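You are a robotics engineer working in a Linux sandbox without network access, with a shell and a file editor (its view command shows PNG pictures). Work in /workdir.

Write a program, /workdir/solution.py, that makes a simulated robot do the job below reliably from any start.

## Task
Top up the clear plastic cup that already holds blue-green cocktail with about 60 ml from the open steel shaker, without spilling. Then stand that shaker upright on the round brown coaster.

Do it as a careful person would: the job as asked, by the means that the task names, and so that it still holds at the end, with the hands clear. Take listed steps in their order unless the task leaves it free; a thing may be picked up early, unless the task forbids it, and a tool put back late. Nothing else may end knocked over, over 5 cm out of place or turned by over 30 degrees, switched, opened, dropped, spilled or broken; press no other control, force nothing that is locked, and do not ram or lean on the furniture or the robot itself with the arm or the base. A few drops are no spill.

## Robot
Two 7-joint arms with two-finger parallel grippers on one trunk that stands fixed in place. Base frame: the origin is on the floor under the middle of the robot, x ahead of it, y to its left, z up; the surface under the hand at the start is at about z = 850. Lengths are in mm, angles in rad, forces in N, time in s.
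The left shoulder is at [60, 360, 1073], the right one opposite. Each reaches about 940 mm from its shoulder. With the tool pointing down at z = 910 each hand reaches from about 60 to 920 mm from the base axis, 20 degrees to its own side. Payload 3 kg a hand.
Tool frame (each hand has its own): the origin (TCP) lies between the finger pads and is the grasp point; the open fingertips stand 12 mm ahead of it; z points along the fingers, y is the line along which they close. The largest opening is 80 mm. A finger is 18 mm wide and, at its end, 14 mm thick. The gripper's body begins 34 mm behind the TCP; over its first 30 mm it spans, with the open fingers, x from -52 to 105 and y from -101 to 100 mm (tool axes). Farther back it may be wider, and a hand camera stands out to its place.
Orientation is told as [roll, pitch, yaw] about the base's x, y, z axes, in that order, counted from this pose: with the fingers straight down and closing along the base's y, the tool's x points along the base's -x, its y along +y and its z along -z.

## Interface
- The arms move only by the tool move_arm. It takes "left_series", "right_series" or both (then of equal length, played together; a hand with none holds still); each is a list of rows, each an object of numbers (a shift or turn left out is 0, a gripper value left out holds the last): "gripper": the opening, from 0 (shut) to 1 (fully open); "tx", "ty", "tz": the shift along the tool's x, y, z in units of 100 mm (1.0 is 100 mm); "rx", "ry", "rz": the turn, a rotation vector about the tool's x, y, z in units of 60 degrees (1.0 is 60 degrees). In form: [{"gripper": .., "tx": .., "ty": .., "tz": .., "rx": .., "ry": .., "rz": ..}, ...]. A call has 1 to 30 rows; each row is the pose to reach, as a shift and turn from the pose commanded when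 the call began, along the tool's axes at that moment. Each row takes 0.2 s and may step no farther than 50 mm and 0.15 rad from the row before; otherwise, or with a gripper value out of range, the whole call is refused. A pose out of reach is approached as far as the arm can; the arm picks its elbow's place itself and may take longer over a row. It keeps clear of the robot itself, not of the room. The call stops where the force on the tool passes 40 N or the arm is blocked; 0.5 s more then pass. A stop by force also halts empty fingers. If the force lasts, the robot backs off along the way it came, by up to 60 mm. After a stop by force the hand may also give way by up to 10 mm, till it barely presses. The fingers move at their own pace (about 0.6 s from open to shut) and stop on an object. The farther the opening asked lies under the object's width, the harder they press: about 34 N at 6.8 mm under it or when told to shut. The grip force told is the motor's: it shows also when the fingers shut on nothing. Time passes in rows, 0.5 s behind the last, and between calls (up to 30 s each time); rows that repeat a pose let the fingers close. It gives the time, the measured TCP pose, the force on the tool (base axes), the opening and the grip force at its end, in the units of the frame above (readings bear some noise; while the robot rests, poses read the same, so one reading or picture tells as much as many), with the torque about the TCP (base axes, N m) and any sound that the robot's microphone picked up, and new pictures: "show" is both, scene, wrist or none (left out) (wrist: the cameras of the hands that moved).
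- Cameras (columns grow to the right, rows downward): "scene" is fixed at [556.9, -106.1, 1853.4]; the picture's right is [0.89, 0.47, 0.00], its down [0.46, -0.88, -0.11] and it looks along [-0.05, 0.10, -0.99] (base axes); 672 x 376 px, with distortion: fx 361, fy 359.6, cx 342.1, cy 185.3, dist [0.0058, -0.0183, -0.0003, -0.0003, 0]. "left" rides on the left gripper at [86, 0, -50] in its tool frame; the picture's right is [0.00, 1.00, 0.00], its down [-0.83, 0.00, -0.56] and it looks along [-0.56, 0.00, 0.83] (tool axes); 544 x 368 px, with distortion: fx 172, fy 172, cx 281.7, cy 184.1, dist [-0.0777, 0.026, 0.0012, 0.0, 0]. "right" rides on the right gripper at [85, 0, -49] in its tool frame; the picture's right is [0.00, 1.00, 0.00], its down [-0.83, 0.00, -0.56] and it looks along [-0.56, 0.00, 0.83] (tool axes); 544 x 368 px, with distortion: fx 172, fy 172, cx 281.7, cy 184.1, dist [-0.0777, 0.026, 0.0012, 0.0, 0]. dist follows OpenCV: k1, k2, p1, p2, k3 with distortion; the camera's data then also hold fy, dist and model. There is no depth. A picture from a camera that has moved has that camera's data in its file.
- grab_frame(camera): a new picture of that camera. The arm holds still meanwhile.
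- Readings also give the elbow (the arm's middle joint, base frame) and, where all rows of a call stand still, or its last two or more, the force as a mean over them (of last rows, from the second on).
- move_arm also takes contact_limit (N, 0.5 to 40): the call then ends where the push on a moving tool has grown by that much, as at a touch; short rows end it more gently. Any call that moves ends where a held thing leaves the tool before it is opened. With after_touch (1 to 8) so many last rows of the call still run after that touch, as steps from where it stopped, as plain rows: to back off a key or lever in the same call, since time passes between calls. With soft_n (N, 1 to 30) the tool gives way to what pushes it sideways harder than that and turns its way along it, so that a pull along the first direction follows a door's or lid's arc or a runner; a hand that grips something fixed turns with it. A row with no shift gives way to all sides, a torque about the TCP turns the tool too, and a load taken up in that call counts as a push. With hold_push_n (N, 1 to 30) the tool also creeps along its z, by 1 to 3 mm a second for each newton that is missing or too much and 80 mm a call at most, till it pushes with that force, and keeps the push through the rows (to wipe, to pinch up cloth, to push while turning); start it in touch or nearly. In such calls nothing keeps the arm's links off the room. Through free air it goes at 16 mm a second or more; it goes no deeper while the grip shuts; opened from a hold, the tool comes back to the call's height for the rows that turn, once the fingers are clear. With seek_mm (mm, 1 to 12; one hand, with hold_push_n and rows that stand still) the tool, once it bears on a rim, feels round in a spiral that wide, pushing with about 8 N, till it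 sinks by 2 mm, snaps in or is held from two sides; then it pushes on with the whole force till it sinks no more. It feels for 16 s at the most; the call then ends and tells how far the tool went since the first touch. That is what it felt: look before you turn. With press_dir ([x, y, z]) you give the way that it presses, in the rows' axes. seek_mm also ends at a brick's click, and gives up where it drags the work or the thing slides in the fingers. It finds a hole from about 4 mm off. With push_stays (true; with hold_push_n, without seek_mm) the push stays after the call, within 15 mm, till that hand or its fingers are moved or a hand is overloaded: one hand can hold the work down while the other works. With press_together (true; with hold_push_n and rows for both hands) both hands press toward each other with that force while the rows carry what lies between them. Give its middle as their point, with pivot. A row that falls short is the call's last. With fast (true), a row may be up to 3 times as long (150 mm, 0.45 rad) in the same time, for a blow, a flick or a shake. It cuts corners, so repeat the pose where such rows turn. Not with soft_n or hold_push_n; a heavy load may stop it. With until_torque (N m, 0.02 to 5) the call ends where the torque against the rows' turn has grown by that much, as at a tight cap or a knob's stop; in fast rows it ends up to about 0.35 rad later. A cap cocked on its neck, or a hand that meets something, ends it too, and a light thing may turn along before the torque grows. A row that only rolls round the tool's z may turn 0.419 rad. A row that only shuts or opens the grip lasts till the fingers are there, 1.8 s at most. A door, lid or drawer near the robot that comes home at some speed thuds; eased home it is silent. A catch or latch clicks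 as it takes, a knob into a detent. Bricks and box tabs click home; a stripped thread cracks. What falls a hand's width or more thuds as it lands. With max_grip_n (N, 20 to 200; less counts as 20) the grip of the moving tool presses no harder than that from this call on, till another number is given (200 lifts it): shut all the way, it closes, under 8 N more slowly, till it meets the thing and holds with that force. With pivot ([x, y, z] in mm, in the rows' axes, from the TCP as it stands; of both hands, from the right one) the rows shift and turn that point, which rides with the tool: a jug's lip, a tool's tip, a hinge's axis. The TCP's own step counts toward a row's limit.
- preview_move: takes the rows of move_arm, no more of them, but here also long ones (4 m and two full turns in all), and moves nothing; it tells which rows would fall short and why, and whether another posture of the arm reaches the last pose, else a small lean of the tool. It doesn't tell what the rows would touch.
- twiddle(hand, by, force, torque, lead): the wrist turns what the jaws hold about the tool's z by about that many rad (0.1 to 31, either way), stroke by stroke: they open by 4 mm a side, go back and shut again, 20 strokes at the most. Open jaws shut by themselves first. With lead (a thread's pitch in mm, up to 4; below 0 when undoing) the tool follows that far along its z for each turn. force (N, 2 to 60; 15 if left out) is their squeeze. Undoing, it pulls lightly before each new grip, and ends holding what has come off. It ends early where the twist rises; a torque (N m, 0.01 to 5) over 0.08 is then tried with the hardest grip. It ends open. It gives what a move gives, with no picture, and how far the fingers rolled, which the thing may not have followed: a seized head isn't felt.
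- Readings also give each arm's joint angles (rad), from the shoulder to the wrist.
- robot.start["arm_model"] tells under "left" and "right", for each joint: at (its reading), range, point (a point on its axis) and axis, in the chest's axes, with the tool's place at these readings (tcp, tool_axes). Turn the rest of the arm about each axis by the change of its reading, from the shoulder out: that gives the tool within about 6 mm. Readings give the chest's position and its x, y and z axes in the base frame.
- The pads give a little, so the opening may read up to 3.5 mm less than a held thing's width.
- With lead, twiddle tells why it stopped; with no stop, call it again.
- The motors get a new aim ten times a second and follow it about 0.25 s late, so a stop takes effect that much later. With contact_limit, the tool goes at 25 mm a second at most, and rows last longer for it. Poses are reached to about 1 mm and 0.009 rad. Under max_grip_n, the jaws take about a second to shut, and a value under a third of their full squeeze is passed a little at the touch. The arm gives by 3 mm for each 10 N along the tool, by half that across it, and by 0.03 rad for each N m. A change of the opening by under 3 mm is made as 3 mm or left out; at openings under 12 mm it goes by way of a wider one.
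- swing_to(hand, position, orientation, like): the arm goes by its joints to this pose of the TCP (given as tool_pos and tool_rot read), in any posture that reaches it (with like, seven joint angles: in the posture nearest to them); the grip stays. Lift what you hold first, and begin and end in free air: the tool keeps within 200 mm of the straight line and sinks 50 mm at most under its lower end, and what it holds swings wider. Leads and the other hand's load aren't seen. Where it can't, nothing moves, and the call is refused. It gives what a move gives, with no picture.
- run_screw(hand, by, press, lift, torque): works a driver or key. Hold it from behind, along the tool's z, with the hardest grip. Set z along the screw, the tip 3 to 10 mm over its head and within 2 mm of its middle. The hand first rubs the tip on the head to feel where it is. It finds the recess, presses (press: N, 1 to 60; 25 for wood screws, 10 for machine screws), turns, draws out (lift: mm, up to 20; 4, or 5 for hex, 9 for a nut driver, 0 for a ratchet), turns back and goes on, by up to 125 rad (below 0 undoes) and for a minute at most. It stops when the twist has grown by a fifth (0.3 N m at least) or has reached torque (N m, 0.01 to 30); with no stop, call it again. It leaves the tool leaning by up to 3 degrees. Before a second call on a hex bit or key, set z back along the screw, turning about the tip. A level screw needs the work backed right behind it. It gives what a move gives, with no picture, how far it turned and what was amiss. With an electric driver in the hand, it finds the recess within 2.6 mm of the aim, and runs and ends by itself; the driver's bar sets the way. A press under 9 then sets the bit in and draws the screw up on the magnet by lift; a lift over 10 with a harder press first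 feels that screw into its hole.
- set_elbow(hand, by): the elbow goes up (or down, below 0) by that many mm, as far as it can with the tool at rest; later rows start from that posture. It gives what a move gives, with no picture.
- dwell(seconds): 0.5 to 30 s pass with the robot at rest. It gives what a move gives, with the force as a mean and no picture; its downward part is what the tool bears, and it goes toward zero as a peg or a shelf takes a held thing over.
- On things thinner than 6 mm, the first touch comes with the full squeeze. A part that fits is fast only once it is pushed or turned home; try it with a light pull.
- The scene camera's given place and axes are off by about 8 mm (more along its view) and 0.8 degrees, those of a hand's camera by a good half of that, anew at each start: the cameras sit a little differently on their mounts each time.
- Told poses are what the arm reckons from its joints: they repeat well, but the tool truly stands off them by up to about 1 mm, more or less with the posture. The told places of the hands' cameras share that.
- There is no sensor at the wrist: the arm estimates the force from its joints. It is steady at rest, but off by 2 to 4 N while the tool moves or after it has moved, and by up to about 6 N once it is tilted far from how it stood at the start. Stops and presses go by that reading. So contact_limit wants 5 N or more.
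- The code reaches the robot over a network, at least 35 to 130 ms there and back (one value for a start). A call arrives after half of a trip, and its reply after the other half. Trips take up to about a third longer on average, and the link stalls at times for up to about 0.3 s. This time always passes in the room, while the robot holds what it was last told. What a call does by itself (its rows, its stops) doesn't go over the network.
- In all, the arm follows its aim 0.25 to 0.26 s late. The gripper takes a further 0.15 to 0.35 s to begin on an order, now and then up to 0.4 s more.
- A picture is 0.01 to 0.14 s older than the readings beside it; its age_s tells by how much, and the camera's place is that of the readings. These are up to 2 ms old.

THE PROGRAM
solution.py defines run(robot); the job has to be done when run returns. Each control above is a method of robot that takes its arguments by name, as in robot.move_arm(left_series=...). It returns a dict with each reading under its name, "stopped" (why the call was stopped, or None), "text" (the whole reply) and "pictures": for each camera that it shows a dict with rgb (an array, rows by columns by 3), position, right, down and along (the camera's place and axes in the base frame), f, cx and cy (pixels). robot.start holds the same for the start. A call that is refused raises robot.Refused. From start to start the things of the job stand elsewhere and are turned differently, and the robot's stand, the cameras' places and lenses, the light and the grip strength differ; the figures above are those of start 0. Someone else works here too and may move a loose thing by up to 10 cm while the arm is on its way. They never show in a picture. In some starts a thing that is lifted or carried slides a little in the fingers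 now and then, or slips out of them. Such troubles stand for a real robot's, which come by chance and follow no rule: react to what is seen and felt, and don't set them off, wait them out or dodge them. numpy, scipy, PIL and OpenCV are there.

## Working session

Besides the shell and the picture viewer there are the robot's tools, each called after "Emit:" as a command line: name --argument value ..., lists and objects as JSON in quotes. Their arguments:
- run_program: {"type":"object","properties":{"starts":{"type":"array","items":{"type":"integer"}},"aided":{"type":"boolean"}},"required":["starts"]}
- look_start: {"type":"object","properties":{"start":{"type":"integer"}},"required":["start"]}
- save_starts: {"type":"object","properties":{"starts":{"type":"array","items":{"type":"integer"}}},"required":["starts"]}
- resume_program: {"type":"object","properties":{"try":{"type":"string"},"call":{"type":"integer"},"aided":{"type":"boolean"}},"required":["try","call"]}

Start 0 reads:
time: 0.0
left_tool_pos: [596.8, 147.1, 1217.4]
left_tool_rot: [0.0, 0.0, 0.0]
left_force: [0.0, 0.0, 0.0]
left_ft_torque: [0.0, 0.0, 0.0]
left_finger_gap: 79.9
left_finger_force: 0.2
left_joint angles: [0.265, 0.052, 0.117, 1.628, -0.007, 1.463, 0.382]
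left_elbow: [152.1, 325.0, 1383.9]
right_tool_pos: [506.5, -282.9, 1188.1]
right_tool_rot: [0.002, -0.003, -0.002]
right_force: [0.0, 0.0, 0.0]
right_ft_torque: [0.0, 0.0, 0.0]
right_finger_gap: 79.9
right_finger_force: 0.1
right_joint angles: [0.086, -0.344, 0.073, 2.133, 0.026, 1.347, 0.15]
right_elbow: [31.1, -356.0, 1398.0]
chest position: [-0.1, -0.1, 1072.9]
chest axes: [[1.0, 0.0, 0.0], [0.0, 1.0, 0.0], [0.0, 0.0, 1.0]]
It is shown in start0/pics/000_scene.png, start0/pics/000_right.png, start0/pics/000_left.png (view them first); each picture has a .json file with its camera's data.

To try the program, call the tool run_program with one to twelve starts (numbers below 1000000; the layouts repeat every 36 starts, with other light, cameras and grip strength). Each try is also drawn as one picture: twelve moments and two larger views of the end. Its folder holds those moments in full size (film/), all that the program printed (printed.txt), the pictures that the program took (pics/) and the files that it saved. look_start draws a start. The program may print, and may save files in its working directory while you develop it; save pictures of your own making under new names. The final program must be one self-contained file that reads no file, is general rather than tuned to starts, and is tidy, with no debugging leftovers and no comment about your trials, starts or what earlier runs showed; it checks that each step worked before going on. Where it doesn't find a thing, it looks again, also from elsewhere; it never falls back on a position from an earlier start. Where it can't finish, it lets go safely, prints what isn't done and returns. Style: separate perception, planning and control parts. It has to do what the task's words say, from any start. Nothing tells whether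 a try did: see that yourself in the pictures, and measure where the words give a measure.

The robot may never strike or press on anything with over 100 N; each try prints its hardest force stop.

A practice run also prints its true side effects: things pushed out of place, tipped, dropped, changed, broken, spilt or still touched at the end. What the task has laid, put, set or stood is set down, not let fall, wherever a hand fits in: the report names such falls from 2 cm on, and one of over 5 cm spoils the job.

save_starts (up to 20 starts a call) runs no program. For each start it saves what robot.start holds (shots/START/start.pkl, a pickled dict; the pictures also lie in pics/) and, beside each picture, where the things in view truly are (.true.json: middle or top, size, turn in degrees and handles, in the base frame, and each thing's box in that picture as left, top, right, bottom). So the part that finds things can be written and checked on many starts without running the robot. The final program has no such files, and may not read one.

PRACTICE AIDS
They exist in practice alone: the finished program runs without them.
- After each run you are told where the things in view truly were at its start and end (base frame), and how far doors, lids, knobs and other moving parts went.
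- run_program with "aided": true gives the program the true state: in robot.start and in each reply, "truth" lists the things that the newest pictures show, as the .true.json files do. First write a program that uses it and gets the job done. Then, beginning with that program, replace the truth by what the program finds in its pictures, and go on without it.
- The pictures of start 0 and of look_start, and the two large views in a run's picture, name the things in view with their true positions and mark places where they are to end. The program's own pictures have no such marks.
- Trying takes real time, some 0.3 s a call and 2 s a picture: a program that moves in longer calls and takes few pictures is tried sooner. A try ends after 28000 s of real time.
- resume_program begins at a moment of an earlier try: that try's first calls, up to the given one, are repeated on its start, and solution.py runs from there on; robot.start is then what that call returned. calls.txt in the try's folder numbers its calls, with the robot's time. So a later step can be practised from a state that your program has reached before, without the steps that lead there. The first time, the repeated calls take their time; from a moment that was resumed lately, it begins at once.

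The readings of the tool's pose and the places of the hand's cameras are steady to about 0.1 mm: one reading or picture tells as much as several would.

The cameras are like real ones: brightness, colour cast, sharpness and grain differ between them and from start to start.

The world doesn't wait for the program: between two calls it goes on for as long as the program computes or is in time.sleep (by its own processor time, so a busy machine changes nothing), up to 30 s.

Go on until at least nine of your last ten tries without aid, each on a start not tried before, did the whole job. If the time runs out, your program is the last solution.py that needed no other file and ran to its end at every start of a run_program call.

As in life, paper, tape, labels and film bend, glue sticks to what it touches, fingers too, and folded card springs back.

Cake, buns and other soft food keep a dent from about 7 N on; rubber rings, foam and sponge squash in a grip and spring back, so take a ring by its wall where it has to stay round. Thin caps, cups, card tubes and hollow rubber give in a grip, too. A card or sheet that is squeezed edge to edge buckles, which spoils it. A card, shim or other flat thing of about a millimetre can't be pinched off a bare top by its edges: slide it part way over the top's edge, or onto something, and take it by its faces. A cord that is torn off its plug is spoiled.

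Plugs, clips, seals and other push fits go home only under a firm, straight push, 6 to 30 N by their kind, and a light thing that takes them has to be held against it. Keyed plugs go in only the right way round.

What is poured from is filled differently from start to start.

```bash
cd /workdir; ls -laR . | head -50; cat start0/pics/*.json; nproc; python3 -c "import cv2, scipy, numpy; print(cv2.__version__, scipy.__version__, numpy.__version__)"
```

```text
.:
total 16
drwxr-xr-x  4 agent agent 4096 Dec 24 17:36 .
drwxr-xr-x 22 root  root  4096 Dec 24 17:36 ..
drwxr-xr-x  2 agent agent 4096 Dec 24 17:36 pics
drwxr-xr-x  3 agent agent 4096 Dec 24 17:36 start0

./pics:
total 8
drwxr-xr-x 2 agent agent 4096 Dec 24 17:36 .
drwxr-xr-x 4 agent agent 4096 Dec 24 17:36 ..

./start0:
total 12
drwxr-xr-x 3 agent agent 4096 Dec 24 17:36 .
drwxr-xr-x 4 agent agent 4096 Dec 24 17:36 ..
drwxr-xr-x 2 agent agent 4096 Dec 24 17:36 pics

./start0/pics:
total 844
drwxr-xr-x 2 agent agent   4096 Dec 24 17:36 .
drwxr-xr-x 3 agent agent   4096 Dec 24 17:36 ..
-rw-r--r-- 1 agent agent    265 Jan  1  1970 000_left.json
-rw-r--r-- 1 agent agent 288393 Jan  1  1970 000_left.png
-rw-r--r-- 1 agent agent    269 Jan  1  1970 000_right.json
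-rw-r--r-- 1 agent agent 253936 Jan  1  1970 000_right.png
-rw-r--r-- 1 agent agent    274 Jan  1  1970 000_scene.json
-rw-r--r-- 1 agent agent 296137 Jan  1  1970 000_scene.png
{"position": [510.5, 146.8, 1267.9], "right": [-0.0015, 1.0, 0.002], "down": [0.8272, 0.0001, 0.5618], "along": [0.5618, 0.0025, -0.8272], "f": 172.0, "cx": 281.7, "cy": 184.1, "fy": 172.0, "dist": [-0.0777, 0.026, 0.0012, 0.0, 0], "model": "radial", "age_s": 0.04}{"position": [421.2, -282.7, 1236.6], "right": [-0.0003, 1.0, 0.0029], "down": [0.8252, -0.0014, 0.5648], "along": [0.5648, 0.0025, -0.8252], "f": 172.0, "cx": 281.7, "cy": 184.1, "fy": 172.0, "dist": [-0.0777, 0.026, 0.0012, 0.0, 0], "model": "radial", "age_s": 0.022}{"position": [556.9, -106.1, 1853.4], "right": [0.885, 0.4656, 0.0], "down": [0.4626, -0.8795, -0.112], "along": [-0.0521, 0.0991, -0.9937], "f": 361.0, "cx": 342.1, "cy": 185.3, "fy": 359.6, "dist": [0.0058, -0.0183, -0.0003, -0.0003, 0], "model": "radial", "age_s": 0.026}2
4.12.0 1.16.1 2.3.5
```

View /workdir/start0/pics/000_scene.png

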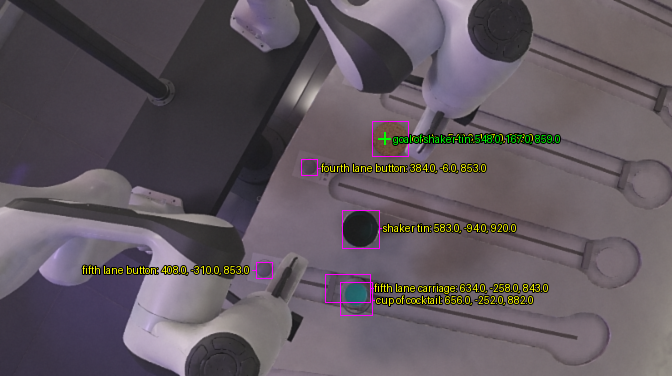

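View /workdir/start0/pics/000_right.png

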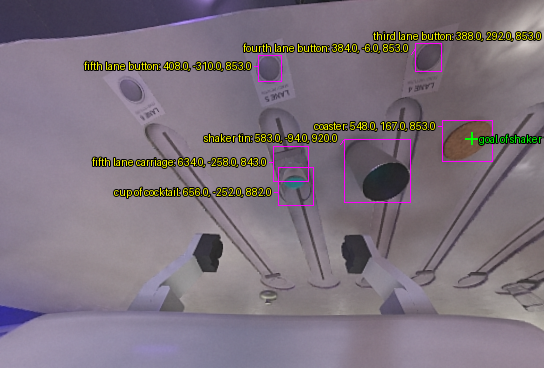

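View /workdir/start0/pics/000_left.png

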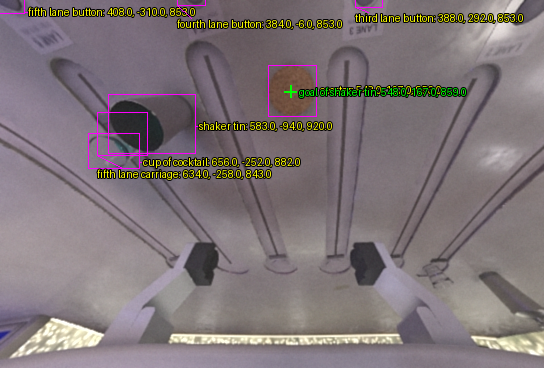

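Emit:
save_starts --starts '[0,1,2,3,4,5,6,7,8,9,10,11,12,13,14,15,16,17,18,19]'

```text
shots/0: start.pkl, pics/000_scene.true.json, pics/000_right.true.json, pics/000_left.true.json
shots/1: start.pkl, pics/000_scene.true.json, pics/000_right.true.json, pics/000_left.true.json
shots/2: start.pkl, pics/000_scene.true.json, pics/000_right.true.json, pics/000_left.true.json
shots/3: start.pkl, pics/000_scene.true.json, pics/000_right.true.json, pics/000_left.true.json
shots/4: start.pkl, pics/000_scene.true.json, pics/000_right.true.json, pics/000_left.true.json
shots/5: start.pkl, pics/000_scene.true.json, pics/000_right.true.json, pics/000_left.true.json
shots/6: start.pkl, pics/000_scene.true.json, pics/000_right.true.json, pics/000_left.true.json
shots/7: start.pkl, pics/000_scene.true.json, pics/000_right.true.json, pics/000_left.true.json
shots/8: start.pkl, pics/000_scene.true.json, pics/000_right.true.json, pics/000_left.true.json
shots/9: start.pkl, pics/000_scene.true.json, pics/000_right.true.json, pics/000_left.true.json
shots/10: start.pkl, pics/000_scene.true.json, pics/000_right.true.json, pics/000_left.true.json
shots/11: start.pkl, pics/000_scene.true.json, pics/000_right.true.json, pics/000_left.true.json
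shots/12: start.pkl, pics/000_scene.true.json, pics/000_right.true.json, pics/000_left.true.json
shots/13: start.pkl, pics/000_scene.true.json, pics/000_right.true.json, pics/000_left.true.json
shots/14: start.pkl, pics/000_scene.true.json, pics/000_right.true.json, pics/000_left.true.json
shots/15: start.pkl, pics/000_scene.true.json, pics/000_right.true.json, pics/000_left.true.json
shots/16: start.pkl, pics/000_scene.true.json, pics/000_right.true.json, pics/000_left.true.json
shots/17: start.pkl, pics/000_scene.true.json, pics/000_right.true.json, pics/000_left.true.json
shots/18: start.pkl, pics/000_scene.true.json, pics/000_right.true.json, pics/000_left.true.json
shots/19: start.pkl, pics/000_scene.true.json, pics/000_right.true.json, pics/000_left.true.json
```

Emit:
save_starts --starts '[20,21,22,23,24,25,26,27,28,29,30,31,32,33,34,35]'

```text
shots/20: start.pkl, pics/000_scene.true.json, pics/000_right.true.json, pics/000_left.true.json
shots/21: start.pkl, pics/000_scene.true.json, pics/000_right.true.json, pics/000_left.true.json
shots/22: start.pkl, pics/000_scene.true.json, pics/000_right.true.json, pics/000_left.true.json
shots/23: start.pkl, pics/000_scene.true.json, pics/000_right.true.json, pics/000_left.true.json
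shots/24: start.pkl, pics/000_scene.true.json, pics/000_right.true.json, pics/000_left.true.json
shots/25: start.pkl, pics/000_scene.true.json, pics/000_right.true.json, pics/000_left.true.json
shots/26: start.pkl, pics/000_scene.true.json, pics/000_right.true.json, pics/000_left.true.json
shots/27: start.pkl, pics/000_scene.true.json, pics/000_right.true.json, pics/000_left.true.json
shots/28: start.pkl, pics/000_scene.true.json, pics/000_right.true.json, pics/000_left.true.json
shots/29: start.pkl, pics/000_scene.true.json, pics/000_right.true.json, pics/000_left.true.json
shots/30: start.pkl, pics/000_scene.true.json, pics/000_right.true.json, pics/000_left.true.json
shots/31: start.pkl, pics/000_scene.true.json, pics/000_right.true.json, pics/000_left.true.json
shots/32: start.pkl, pics/000_scene.true.json, pics/000_right.true.json, pics/000_left.true.json
shots/33: start.pkl, pics/000_scene.true.json, pics/000_right.true.json, pics/000_left.true.json
shots/34: start.pkl, pics/000_scene.true.json, pics/000_right.true.json, pics/000_left.true.json
shots/35: start.pkl, pics/000_scene.true.json, pics/000_right.true.json, pics/000_left.true.json
```

```bash
cd /workdir; ls shots/0 shots/0/pics; cat shots/0/pics/*.true.json; python3 -c "
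import pickle
d=pickle.load(open('shots/0/start.pkl','rb'))
for k,v in d.items():
    if k=='pictures':
        for c,p in v.items(): print(c,{a:(b if a!='rgb' else b.shape) for a,b in p.items()})
    else: print(k,repr(v))
"
```

```text
shots/0:
pics
start.pkl

shots/0/pics:
000_left.json
000_left.png
000_left.true.json
000_right.json
000_right.png
000_right.true.json
000_scene.json
000_scene.png
000_scene.true.json
{"time_s": 0.0, "things": [{"name": "shaker tin", "centre": [583.0, -94.0, 920.0], "size": [87.0, 85.0, 140.0], "yaw": 129.0, "tilt": 0, "foot_top_z": [850.0, 990.0], "box": [108, 94, 195, 153]}, {"name": "cup of cocktail", "centre": [656.0, -252.0, 882.0], "size": [76.0, 76.0, 74.0], "yaw": -90.0, "tilt": 0, "foot_top_z": [844.0, 919.0], "box": [88, 133, 139, 168]}, {"name": "coaster", "centre": [548.0, 167.0, 853.0], "size": [100.0, 100.0, 6.0], "yaw": 141.0, "tilt": 0, "foot_top_z": [850.0, 856.0], "box": [268, 65, 316, 116]}, {"name": "fifth lane button", "centre": [408.0, -310.0, 853.0], "handles": [[408.0, -310.0, 855.0]], "moves": "slides", "axis": [0.0, 0.0, -1.0], "now": -0.0, "shut_open": [0.0, 3.0], "box": [-49, -51, 24, 13]}, {"name": "fifth lane carriage", "centre": [634.0, -258.0, 843.0], "moves": "slides", "axis": [-0.96, -0.28, 0.0], "now": 600.0, "shut_open": [0.0, 674.0], "box": [97, 112, 147, 155]}, {"name": "third lane button", "centre": [388.0, 292.0, 853.0], "handles": [[388.0, 292.0, 855.0]], "moves": "slides", "axis": [0.0, 0.0, -1.0], "now": -0.0, "shut_open": [0.0, 3.0], "box": [355, -33, 382, 7]}, {"name": "fourth lane button", "centre": [384.0, -6.0, 853.0], "handles": [[384.0, -6.0, 855.0]], "moves": "slides", "axis": [0.0, 0.0, -1.0], "now": -0.0, "shut_open": [0.0, 3.0], "box": [177, -36, 205, 5]}]}{"time_s": 0.0, "things": [{"name":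 "shaker tin", "centre": [583.0, -94.0, 920.0], "size": [87.0, 85.0, 140.0], "yaw": 129.0, "tilt": 0, "foot_top_z": [850.0, 990.0], "box": [344, 139, 410, 202]}, {"name": "cup of cocktail", "centre": [656.0, -252.0, 882.0], "size": [76.0, 76.0, 74.0], "yaw": -90.0, "tilt": 0, "foot_top_z": [844.0, 919.0], "box": [278, 167, 313, 205]}, {"name": "coaster", "centre": [548.0, 167.0, 853.0], "size": [100.0, 100.0, 6.0], "yaw": 141.0, "tilt": 0, "foot_top_z": [850.0, 856.0], "box": [442, 120, 492, 161]}, {"name": "fifth lane button", "centre": [408.0, -310.0, 853.0], "handles": [[408.0, -310.0, 855.0]], "moves": "slides", "axis": [0.0, 0.0, -1.0], "now": -0.0, "shut_open": [0.0, 3.0], "box": [258, 55, 281, 81]}, {"name": "fifth lane carriage", "centre": [634.0, -258.0, 843.0], "moves": "slides", "axis": [-0.96, -0.28, 0.0], "now": 600.0, "shut_open": [0.0, 674.0], "box": [273, 146, 308, 181]}, {"name": "third lane button", "centre": [388.0, 292.0, 853.0], "handles": [[388.0, 292.0, 855.0]], "moves": "slides", "axis": [0.0, 0.0, -1.0], "now": -0.0, "shut_open": [0.0, 3.0], "box": [602, 7, 691, 60]}, {"name": "fourth lane button", "centre": [384.0, -6.0, 853.0], "handles": [[384.0, -6.0, 855.0]], "moves": "slides", "axis": [0.0, 0.0, -1.0], "now": -0.0, "shut_open": [0.0, 3.0], "box": [415, 43, 441, 71]}]}{"time_s": 0.0, "things": [{"name": "shaker tin", "centre": [583.0, -94.0, 920.0], "size": [87.0, 85.0, 140.0], "yaw": 129.0, "tilt": 0, "foot_top_z": [850.0, 990.0], "box": [342, 210, 379, 248]}, {"name": "cup of cocktail", "centre": [656.0, -252.0, 882.0], "size": [76.0, 76.0, 74.0], "yaw": -90.0, "tilt": 0, "foot_top_z": [844.0, 919.0], "box": [340, 282, 372, 315]}, {"name": "coaster", "centre": [548.0, 167.0, 853.0], "size": [100.0, 100.0, 6.0], "yaw": 141.0, "tilt": 0, "foot_top_z":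 [850.0, 856.0], "box": [372, 121, 408, 156]}, {"name": "fifth lane button", "centre": [408.0, -310.0, 853.0], "handles": [[408.0, -310.0, 855.0]], "moves": "slides", "axis": [0.0, 0.0, -1.0], "now": -0.0, "shut_open": [0.0, 3.0], "box": [256, 262, 272, 278]}, {"name": "fifth lane carriage", "centre": [634.0, -258.0, 843.0], "moves": "slides", "axis": [-0.96, -0.28, 0.0], "now": 600.0, "shut_open": [0.0, 674.0], "box": [325, 274, 370, 302]}, {"name": "third lane button", "centre": [388.0, 292.0, 853.0], "handles": [[388.0, 292.0, 855.0]], "moves": "slides", "axis": [0.0, 0.0, -1.0], "now": -0.0, "shut_open": [0.0, 3.0]}, {"name": "fourth lane button", "centre": [384.0, -6.0, 853.0], "handles": [[384.0, -6.0, 855.0]], "moves": "slides", "axis": [0.0, 0.0, -1.0], "now": -0.0, "shut_open": [0.0, 3.0], "box": [301, 159, 317, 175]}]}stopped None
text 'time: 0.0\nleft_tool_pos: [596.8, 147.1, 1217.4]\nleft_tool_rot: [0.0, 0.0, 0.0]\nleft_force: [0.0, 0.0, 0.0]\nleft_ft_torque: [0.0, 0.0, 0.0]\nleft_finger_gap: 79.9\nleft_finger_force: 0.2\nleft_joint angles: [0.265, 0.052, 0.117, 1.628, -0.007, 1.463, 0.382]\nleft_elbow: [152.1, 325.0, 1383.9]\nright_tool_pos: [506.5, -282.9, 1188.1]\nright_tool_rot: [0.002, -0.003, -0.002]\nright_force: [0.0, 0.0, 0.0]\nright_ft_torque: [0.0, 0.0, 0.0]\nright_finger_gap: 79.9\nright_finger_force: 0.1\nright_joint angles: [0.086, -0.344, 0.073, 2.133, 0.026, 1.347, 0.15]\nright_elbow: [31.1, -356.0, 1398.0]\nchest position: [-0.1, -0.1, 1072.9]\nchest axes: [[1.0, 0.0, 0.0], [0.0, 1.0, 0.0], [0.0, 0.0, 1.0]]'
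time 0.0
left_tool_pos [596.8, 147.1, 1217.4]
left_tool_rot [0.0, 0.0, 0.0]
left_force [0.0, 0.0, 0.0]
left_ft_torque [0.0, 0.0, 0.0]
left_finger_gap 79.9
left_finger_force 0.2
left_joint angles [0.265, 0.052, 0.117, 1.628, -0.007, 1.463, 0.382]
left_elbow [152.1, 325.0, 1383.9]
right_tool_pos [506.5, -282.9, 1188.1]
right_tool_rot [0.002, -0.003, -0.002]
right_force [0.0, 0.0, 0.0]
right_ft_torque [0.0, 0.0, 0.0]
right_finger_gap 79.9
right_finger_force 0.1
right_joint angles [0.086, -0.344, 0.073, 2.133, 0.026, 1.347, 0.15]
right_elbow [31.1, -356.0, 1398.0]
chest position [-0.1, -0.1, 1072.9]
chest axes [[1.0, 0.0, 0.0], [0.0, 1.0, 0.0], [0.0, 0.0, 1.0]]
scene {'position': array([ 556.9, -106.1, 1853.4]), 'right': array([0.885 , 0.4656, 0.    ]), 'down': array([ 0.4626, -0.8795, -0.112 ]), 'along': array([-0.0521,  0.0991, -0.9937]), 'f': 361.0, 'cx': 342.1, 'cy': 185.3, 'fy': 359.6, 'dist': array([ 0.0058, -0.0183, -0.0003, -0.0003,  0.    ]), 'model': 'radial', 'age_s': 0.026, 'rgb': (376, 672, 3)}
right {'position': array([ 421.2, -282.7, 1236.6]), 'right': array([-3.0e-04,  1.0e+00,  2.9e-03]), 'down': array([ 0.8252, -0.0014,  0.5648]), 'along': array([ 0.5648,  0.0025, -0.8252]), 'f': 172.0, 'cx': 281.7, 'cy': 184.1, 'fy': 172.0, 'dist': array([-0.0777,  0.026 ,  0.0012,  0.    ,  0.    ]), 'model': 'radial', 'age_s': 0.022, 'rgb': (368, 544, 3)}
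left {'position': array([ 510.5,  146.8, 1267.9]), 'right': array([-0.0015,  1.    ,  0.002 ]), 'down': array([8.272e-01, 1.000e-04, 5.618e-01]), 'along': array([ 0.5618,  0.0025, -0.8272]), 'f': 172.0, 'cx': 281.7, 'cy': 184.1, 'fy': 172.0, 'dist': array([-0.0777,  0.026 ,  0.0012,  0.    ,  0.    ]), 'model': 'radial', 'age_s': 0.04, 'rgb': (368, 544, 3)}
arm_model {'left': {'at': [0.26494, 0.05253, 0.11659, 1.62787, -0.00646, 1.46206, 0.38188], 'range': [[-2.86234, 2.86234], [-1.72788, 1.72788], [-2.86234, 2.86234], [0.10472, 3.03687], [-2.86234, 2.86234], [-0.57596, 3.12414], [-3.64774, 2.07694]], 'point': [[60.0, 360.0, 0.0], [60.0, 360.0, 0.0], [76.0, 355.7, 315.6], [152.5, 325.0, 311.3], [515.2, 179.8, 351.4], [515.2, 179.8, 351.4], [596.8, 147.0, 244.4]], 'axis': [[0.0, 0.0, -1.0], [0.2618, 0.9651, 0.0], [-0.0507, 0.0137, -0.9986], [0.3722, 0.9281, -0.0061], [-0.9224, 0.3706, 0.109], [0.3729, 0.9279, 0.0003], [0.0004, -0.0004, 1.0]], 'slides': [False, False, False, False, False, False, False], 'tcp': [596.8, 147.0, 144.4], 'tool_axes': [[-1.0, 0.0002, 0.0004], [0.0002, 1.0, 0.0004], [-0.0004, 0.0004, -1.0]]}, 'right': {'at': [0.08535, -0.34313, 0.07383, 2.13349, 0.02618, 1.34687, 0.15045], 'range': [[-2.86234, 2.86234], [-1.72788, 1.72788], [-2.86234, 2.86234], [0.10472, 3.03687], [-2.86234, 2.86234], [-0.57596, 3.12414], [-3.64774, 2.07694]], 'point': [[60.0, -360.0, 0.0], [60.0, -360.0, 0.0], [-45.9, -369.1, 297.6], [30.8, -356.4, 325.3], [418.8, -295.9, 321.7], [418.8, -295.9, 321.7], [506.2, -282.7, 215.1]], 'axis': [[0.0, 0.0, 1.0], [-0.0852, 0.9964, 0.0], [-0.3352, -0.0287, 0.9417], [-0.1542, 0.9877, -0.0248], [0.9649, 0.1452, -0.2187], [-0.1486, 0.9889, 0.0008], [0.0033, 0.0013, -1.0]], 'slides': [False, False, False, False, False, False, False], 'tcp': [506.5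, -282.6, 115.1], 'tool_axes': [[-1.0, 0.0013, -0.0033], [0.0013, 1.0, 0.0013], [0.0033, 0.0013, -1.0]]}}
```

```bash
cd /workdir; cat > tab.py <<'E'
import json,pickle,glob
for s in range(36):
    th={}
    for c in ['scene','left','right']:
        for t in json.load(open(f'shots/{s}/pics/000_{c}.true.json'))['things']:
            th.setdefault(t['name'],t)
    d=pickle.load(open(f'shots/{s}/start.pkl','rb'))
    o=f'{s:2d} '
    for n in ['shaker tin','cup of cocktail','coaster']:
        t=th.get(n)
        o+= f"{n[:3]} {[int(x) for x in t['centre'][:2]]} {[int(x) for x in t['size']]} {[int(x) for x in t['foot_top_z']]} | " if t else f'{n} none | '
    print(o, [int(x) for x in d['left_tool_pos']],[int(x) for x in d['right_tool_pos']], [n for n in th if 'lane' not in n and n not in ['shaker tin','cup of cocktail','coaster']])
E
python3 tab.py
python3 -c "
import cv2,numpy as np
for k in range(3):
    ims=[cv2.imread(f'shots/{s}/pics/000_scene.png') for s in range(k*12,k*12+12)]
    for i,im in enumerate(ims): cv2.putText(im,str(k*12+i),(5,20),0,0.7,(0,255,255),2)
    cv2.imwrite(f'pics/m{k}.png',np.vstack([np.hstack(ims[r*3:r*3+3]) for r in range(4)]))
"
```

```text
 0 sha [583, -94] [87, 85, 140] [850, 990] | cup [656, -252] [76, 76, 74] [844, 919] | coa [548, 167] [100, 100, 6] [850, 856] |  [596, 147, 1217] [506, -282, 1188] []
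 1 sha [749, -72] [87, 85, 140] [850, 990] | cup [656, -252] [76, 76, 74] [844, 919] | coa [702, 175] [100, 100, 6] [850, 856] |  [639, 197, 1173] [563, -301, 1159] []
 2 sha [728, -203] [87, 85, 140] [850, 990] | cup [706, -302] [76, 76, 74] [844, 919] | coa [771, 119] [100, 100, 6] [850, 856] |  [529, 85, 1190] [472, -260, 1238] []
 3 sha [613, -149] [87, 85, 140] [850, 990] | cup [706, -302] [76, 76, 74] [844, 919] | coa [716, 70] [100, 100, 6] [850, 856] |  [631, 184, 1238] [561, -328, 1185] []
 4 sha [772, -86] [87, 85, 140] [850, 990] | cup [756, -252] [76, 76, 74] [844, 919] | coa [666, 157] [100, 100, 6] [850, 856] |  [621, 222, 1236] [581, -353, 1172] []
 5 sha [603, -132] [87, 85, 140] [850, 990] | cup [706, -252] [76, 76, 74] [844, 919] | coa [736, -80] [100, 100, 6] [850, 856] |  [621, 88, 1192] [481, -374, 1233] []
 6 sha [896, -289] [87, 85, 140] [850, 990] | cup [756, -202] [76, 76, 74] [844, 919] | coa [669, 160] [100, 100, 6] [850, 856] |  [547, 178, 1225] [457, -330, 1196] []
 7 sha [663, -87] [87, 85, 140] [850, 990] | cup [706, -202] [76, 76, 74] [844, 919] | coa [613, 462] [100, 100, 6] [850, 856] |  [471, 305, 1209] [599, -211, 1195] []
 8 sha [820, -106] [87, 85, 140] [850, 990] | cup [756, -252] [76, 76, 74] [844, 919] | coa [598, 399] [100, 100, 6] [850, 856] |  [578, 285, 1165] [482, -186, 1156] []
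 9 sha [860, -18] [87, 85, 140] [850, 990] | cup [706, -202] [76, 76, 74] [844, 919] | coa [716, 247] [100, 100, 6] [850, 856] |  [461, 227, 1210] [529, -182, 1190] []
10 sha [581, -209] [87, 85, 140] [850, 990] | cup [756, -252] [76, 76, 74] [844, 919] | coa [730, 201] [100, 100, 6] [850, 856] |  [563, 189, 1212] [501, -351, 1181] []
11 sha [882, -96] [87, 85, 140] [850, 990] | cup [706, -302] [76, 76, 74] [844, 919] | coa [849, 145] [100, 100, 6] [850, 856] |  [496, 164, 1169] [594, -262, 1245] []
12 sha [596, -134] [87, 85, 140] [850, 990] | cup [656, -252] [76, 76, 74] [844, 919] | coa [431, 164] [100, 100, 6] [850, 856] |  [646, 227, 1228] [602, -306, 1184] []
13 sha [555, -147] [87, 85, 140] [850, 990] | cup [706, -302] [76, 76, 74] [844, 919] | coa [884, 161] [100, 100, 6] [850, 856] |  [542, 161, 1178] [471, -218, 1183] []
14 sha [452, -148] [87, 85, 140] [850, 990] | cup [706, -252] [76, 76, 74] [844, 919] | coa [738, 174] [100, 100, 6] [850, 856] |  [564, 209, 1165] [615, -282, 1209] []
15 sha [559, -122] [87, 85, 140] [850, 990] | cup [706, -252] [76, 76, 74] [844, 919] | coa [534, 146] [100, 100, 6] [850, 856] |  [625, 136, 1197] [632, -288, 1182] []
16 sha [494, -215] [87, 85, 140] [850, 990] | cup [706, -252] [76, 76, 74] [844, 919] | coa [737, 129] [100, 100, 6] [850, 856] |  [584, 95, 1184] [515, -281, 1193] []
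17 sha [645, -93] [87, 85, 140] [850, 990] | cup [656, -202] [76, 76, 74] [844, 919] | coa [935, 239] [100, 100, 6] [850, 856] |  [515, 189, 1188] [528, -192, 1220] []
18 sha [378, -34] [87, 85, 140] [850, 990] | cup [656, -202] [76, 76, 74] [844, 919] | coa [439, 463] [100, 100, 6] [850, 856] |  [530, 400, 1226] [570, -150, 1241] []
19 sha [675, -146] [87, 85, 140] [850, 990] | cup [706, -302] [76, 76, 74] [844, 919] | coa [789, 102] [100, 100, 6] [850, 856] |  [464, 139, 1234] [521, -335, 1163] []
20 sha [809, -150] [87, 85, 140] [850, 990] | cup [756, -302] [76, 76, 74] [844, 919] | coa [796, 126] [100, 100, 6] [850, 856] |  [599, 146, 1182] [603, -341, 1246] []
21 sha [668, -163] [87, 85, 140] [850, 990] | cup [706, -302] [76, 76, 74] [844, 919] | coa [591, 77] [100, 100, 6] [850, 856] |  [553, 138, 1174] [521, -409, 1244] []
22 sha [551, -142] [87, 85, 140] [850, 990] | cup [706, -302] [76, 76, 74] [844, 919] | coa [602, 63] [100, 100, 6] [850, 856] |  [553, 81, 1217] [537, -366, 1179] []
23 sha [805, -101] [87, 85, 140] [850, 990] | cup [706, -252] [76, 76, 74] [844, 919] | coa [948, 188] [100, 100, 6] [850, 856] |  [557, 234, 1258] [511, -241, 1239] []
24 sha [553, -211] [87, 85, 140] [850, 990] | cup [756, -252] [76, 76, 74] [844, 919] | coa [912, 200] [100, 100, 6] [850, 856] |  [573, 208, 1252] [513, -299, 1242] []
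25 sha [857, -254] [87, 85, 140] [850, 990] | cup [656, -202] [76, 76, 74] [844, 919] | coa [734, 262] [100, 100, 6] [850, 856] |  [634, 253, 1232] [506, -233, 1254] []
26 sha [646, -77] [87, 85, 140] [850, 990] | cup [656, -202] [76, 76, 74] [844, 919] | coa [425, 180] [100, 100, 6] [850, 856] |  [604, 253, 1194] [621, -261, 1233] []
27 sha [410, -166] [87, 85, 140] [850, 990] | cup [656, -252] [76, 76, 74] [844, 919] | coa [347, 87] [100, 100, 6] [850, 856] |  [567, 65, 1259] [462, -370, 1179] []
28 sha [600, -191] [87, 85, 140] [850, 990] | cup [706, -302] [76, 76, 74] [844, 919] | coa [607, 332] [100, 100, 6] [850, 856] |  [594, 149, 1216] [624, -283, 1224] []
29 sha [795, -86] [87, 85, 140] [850, 990] | cup [606, -252] [76, 76, 74] [844, 919] | coa [920, 184] [100, 100, 6] [850, 856] |  [558, 195, 1168] [559, -238, 1157] []
30 sha [858, -18] [87, 85, 140] [850, 990] | cup [606, -252] [76, 76, 74] [844, 919] | coa [841, 232] [100, 100, 6] [850, 856] |  [473, 201, 1247] [580, -238, 1254] []
31 sha [919, -75] [87, 85, 140] [850, 990] | cup [606, -252] [76, 76, 74] [844, 919] | coa [881, 245] [100, 100, 6] [850, 856] |  [523, 164, 1238] [622, -314, 1238] []
32 sha [618, -80] [87, 85, 140] [850, 990] | cup [656, -202] [76, 76, 74] [844, 919] | coa [352, 221] [100, 100, 6] [850, 856] |  [513, 150, 1240] [583, -240, 1152] []
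33 sha [493, -98] [87, 85, 140] [850, 990] | cup [706, -252] [76, 76, 74] [844, 919] | coa [485, 170] [100, 100, 6] [850, 856] |  [622, 228, 1165] [463, -302, 1219] []
34 sha [747, -57] [87, 85, 140] [850, 990] | cup [606, -252] [76, 76, 74] [844, 919] | coa [828, 240] [100, 100, 6] [850, 856] |  [518, 144, 1158] [491, -268, 1178] []
35 sha [902, -43] [87, 85, 140] [850, 990] | cup [606, -252] [76, 76, 74] [844, 919] | coa [581, 193] [100, 100, 6] [850, 856] |  [596, 167, 1223] [646, -236, 1242] []
```

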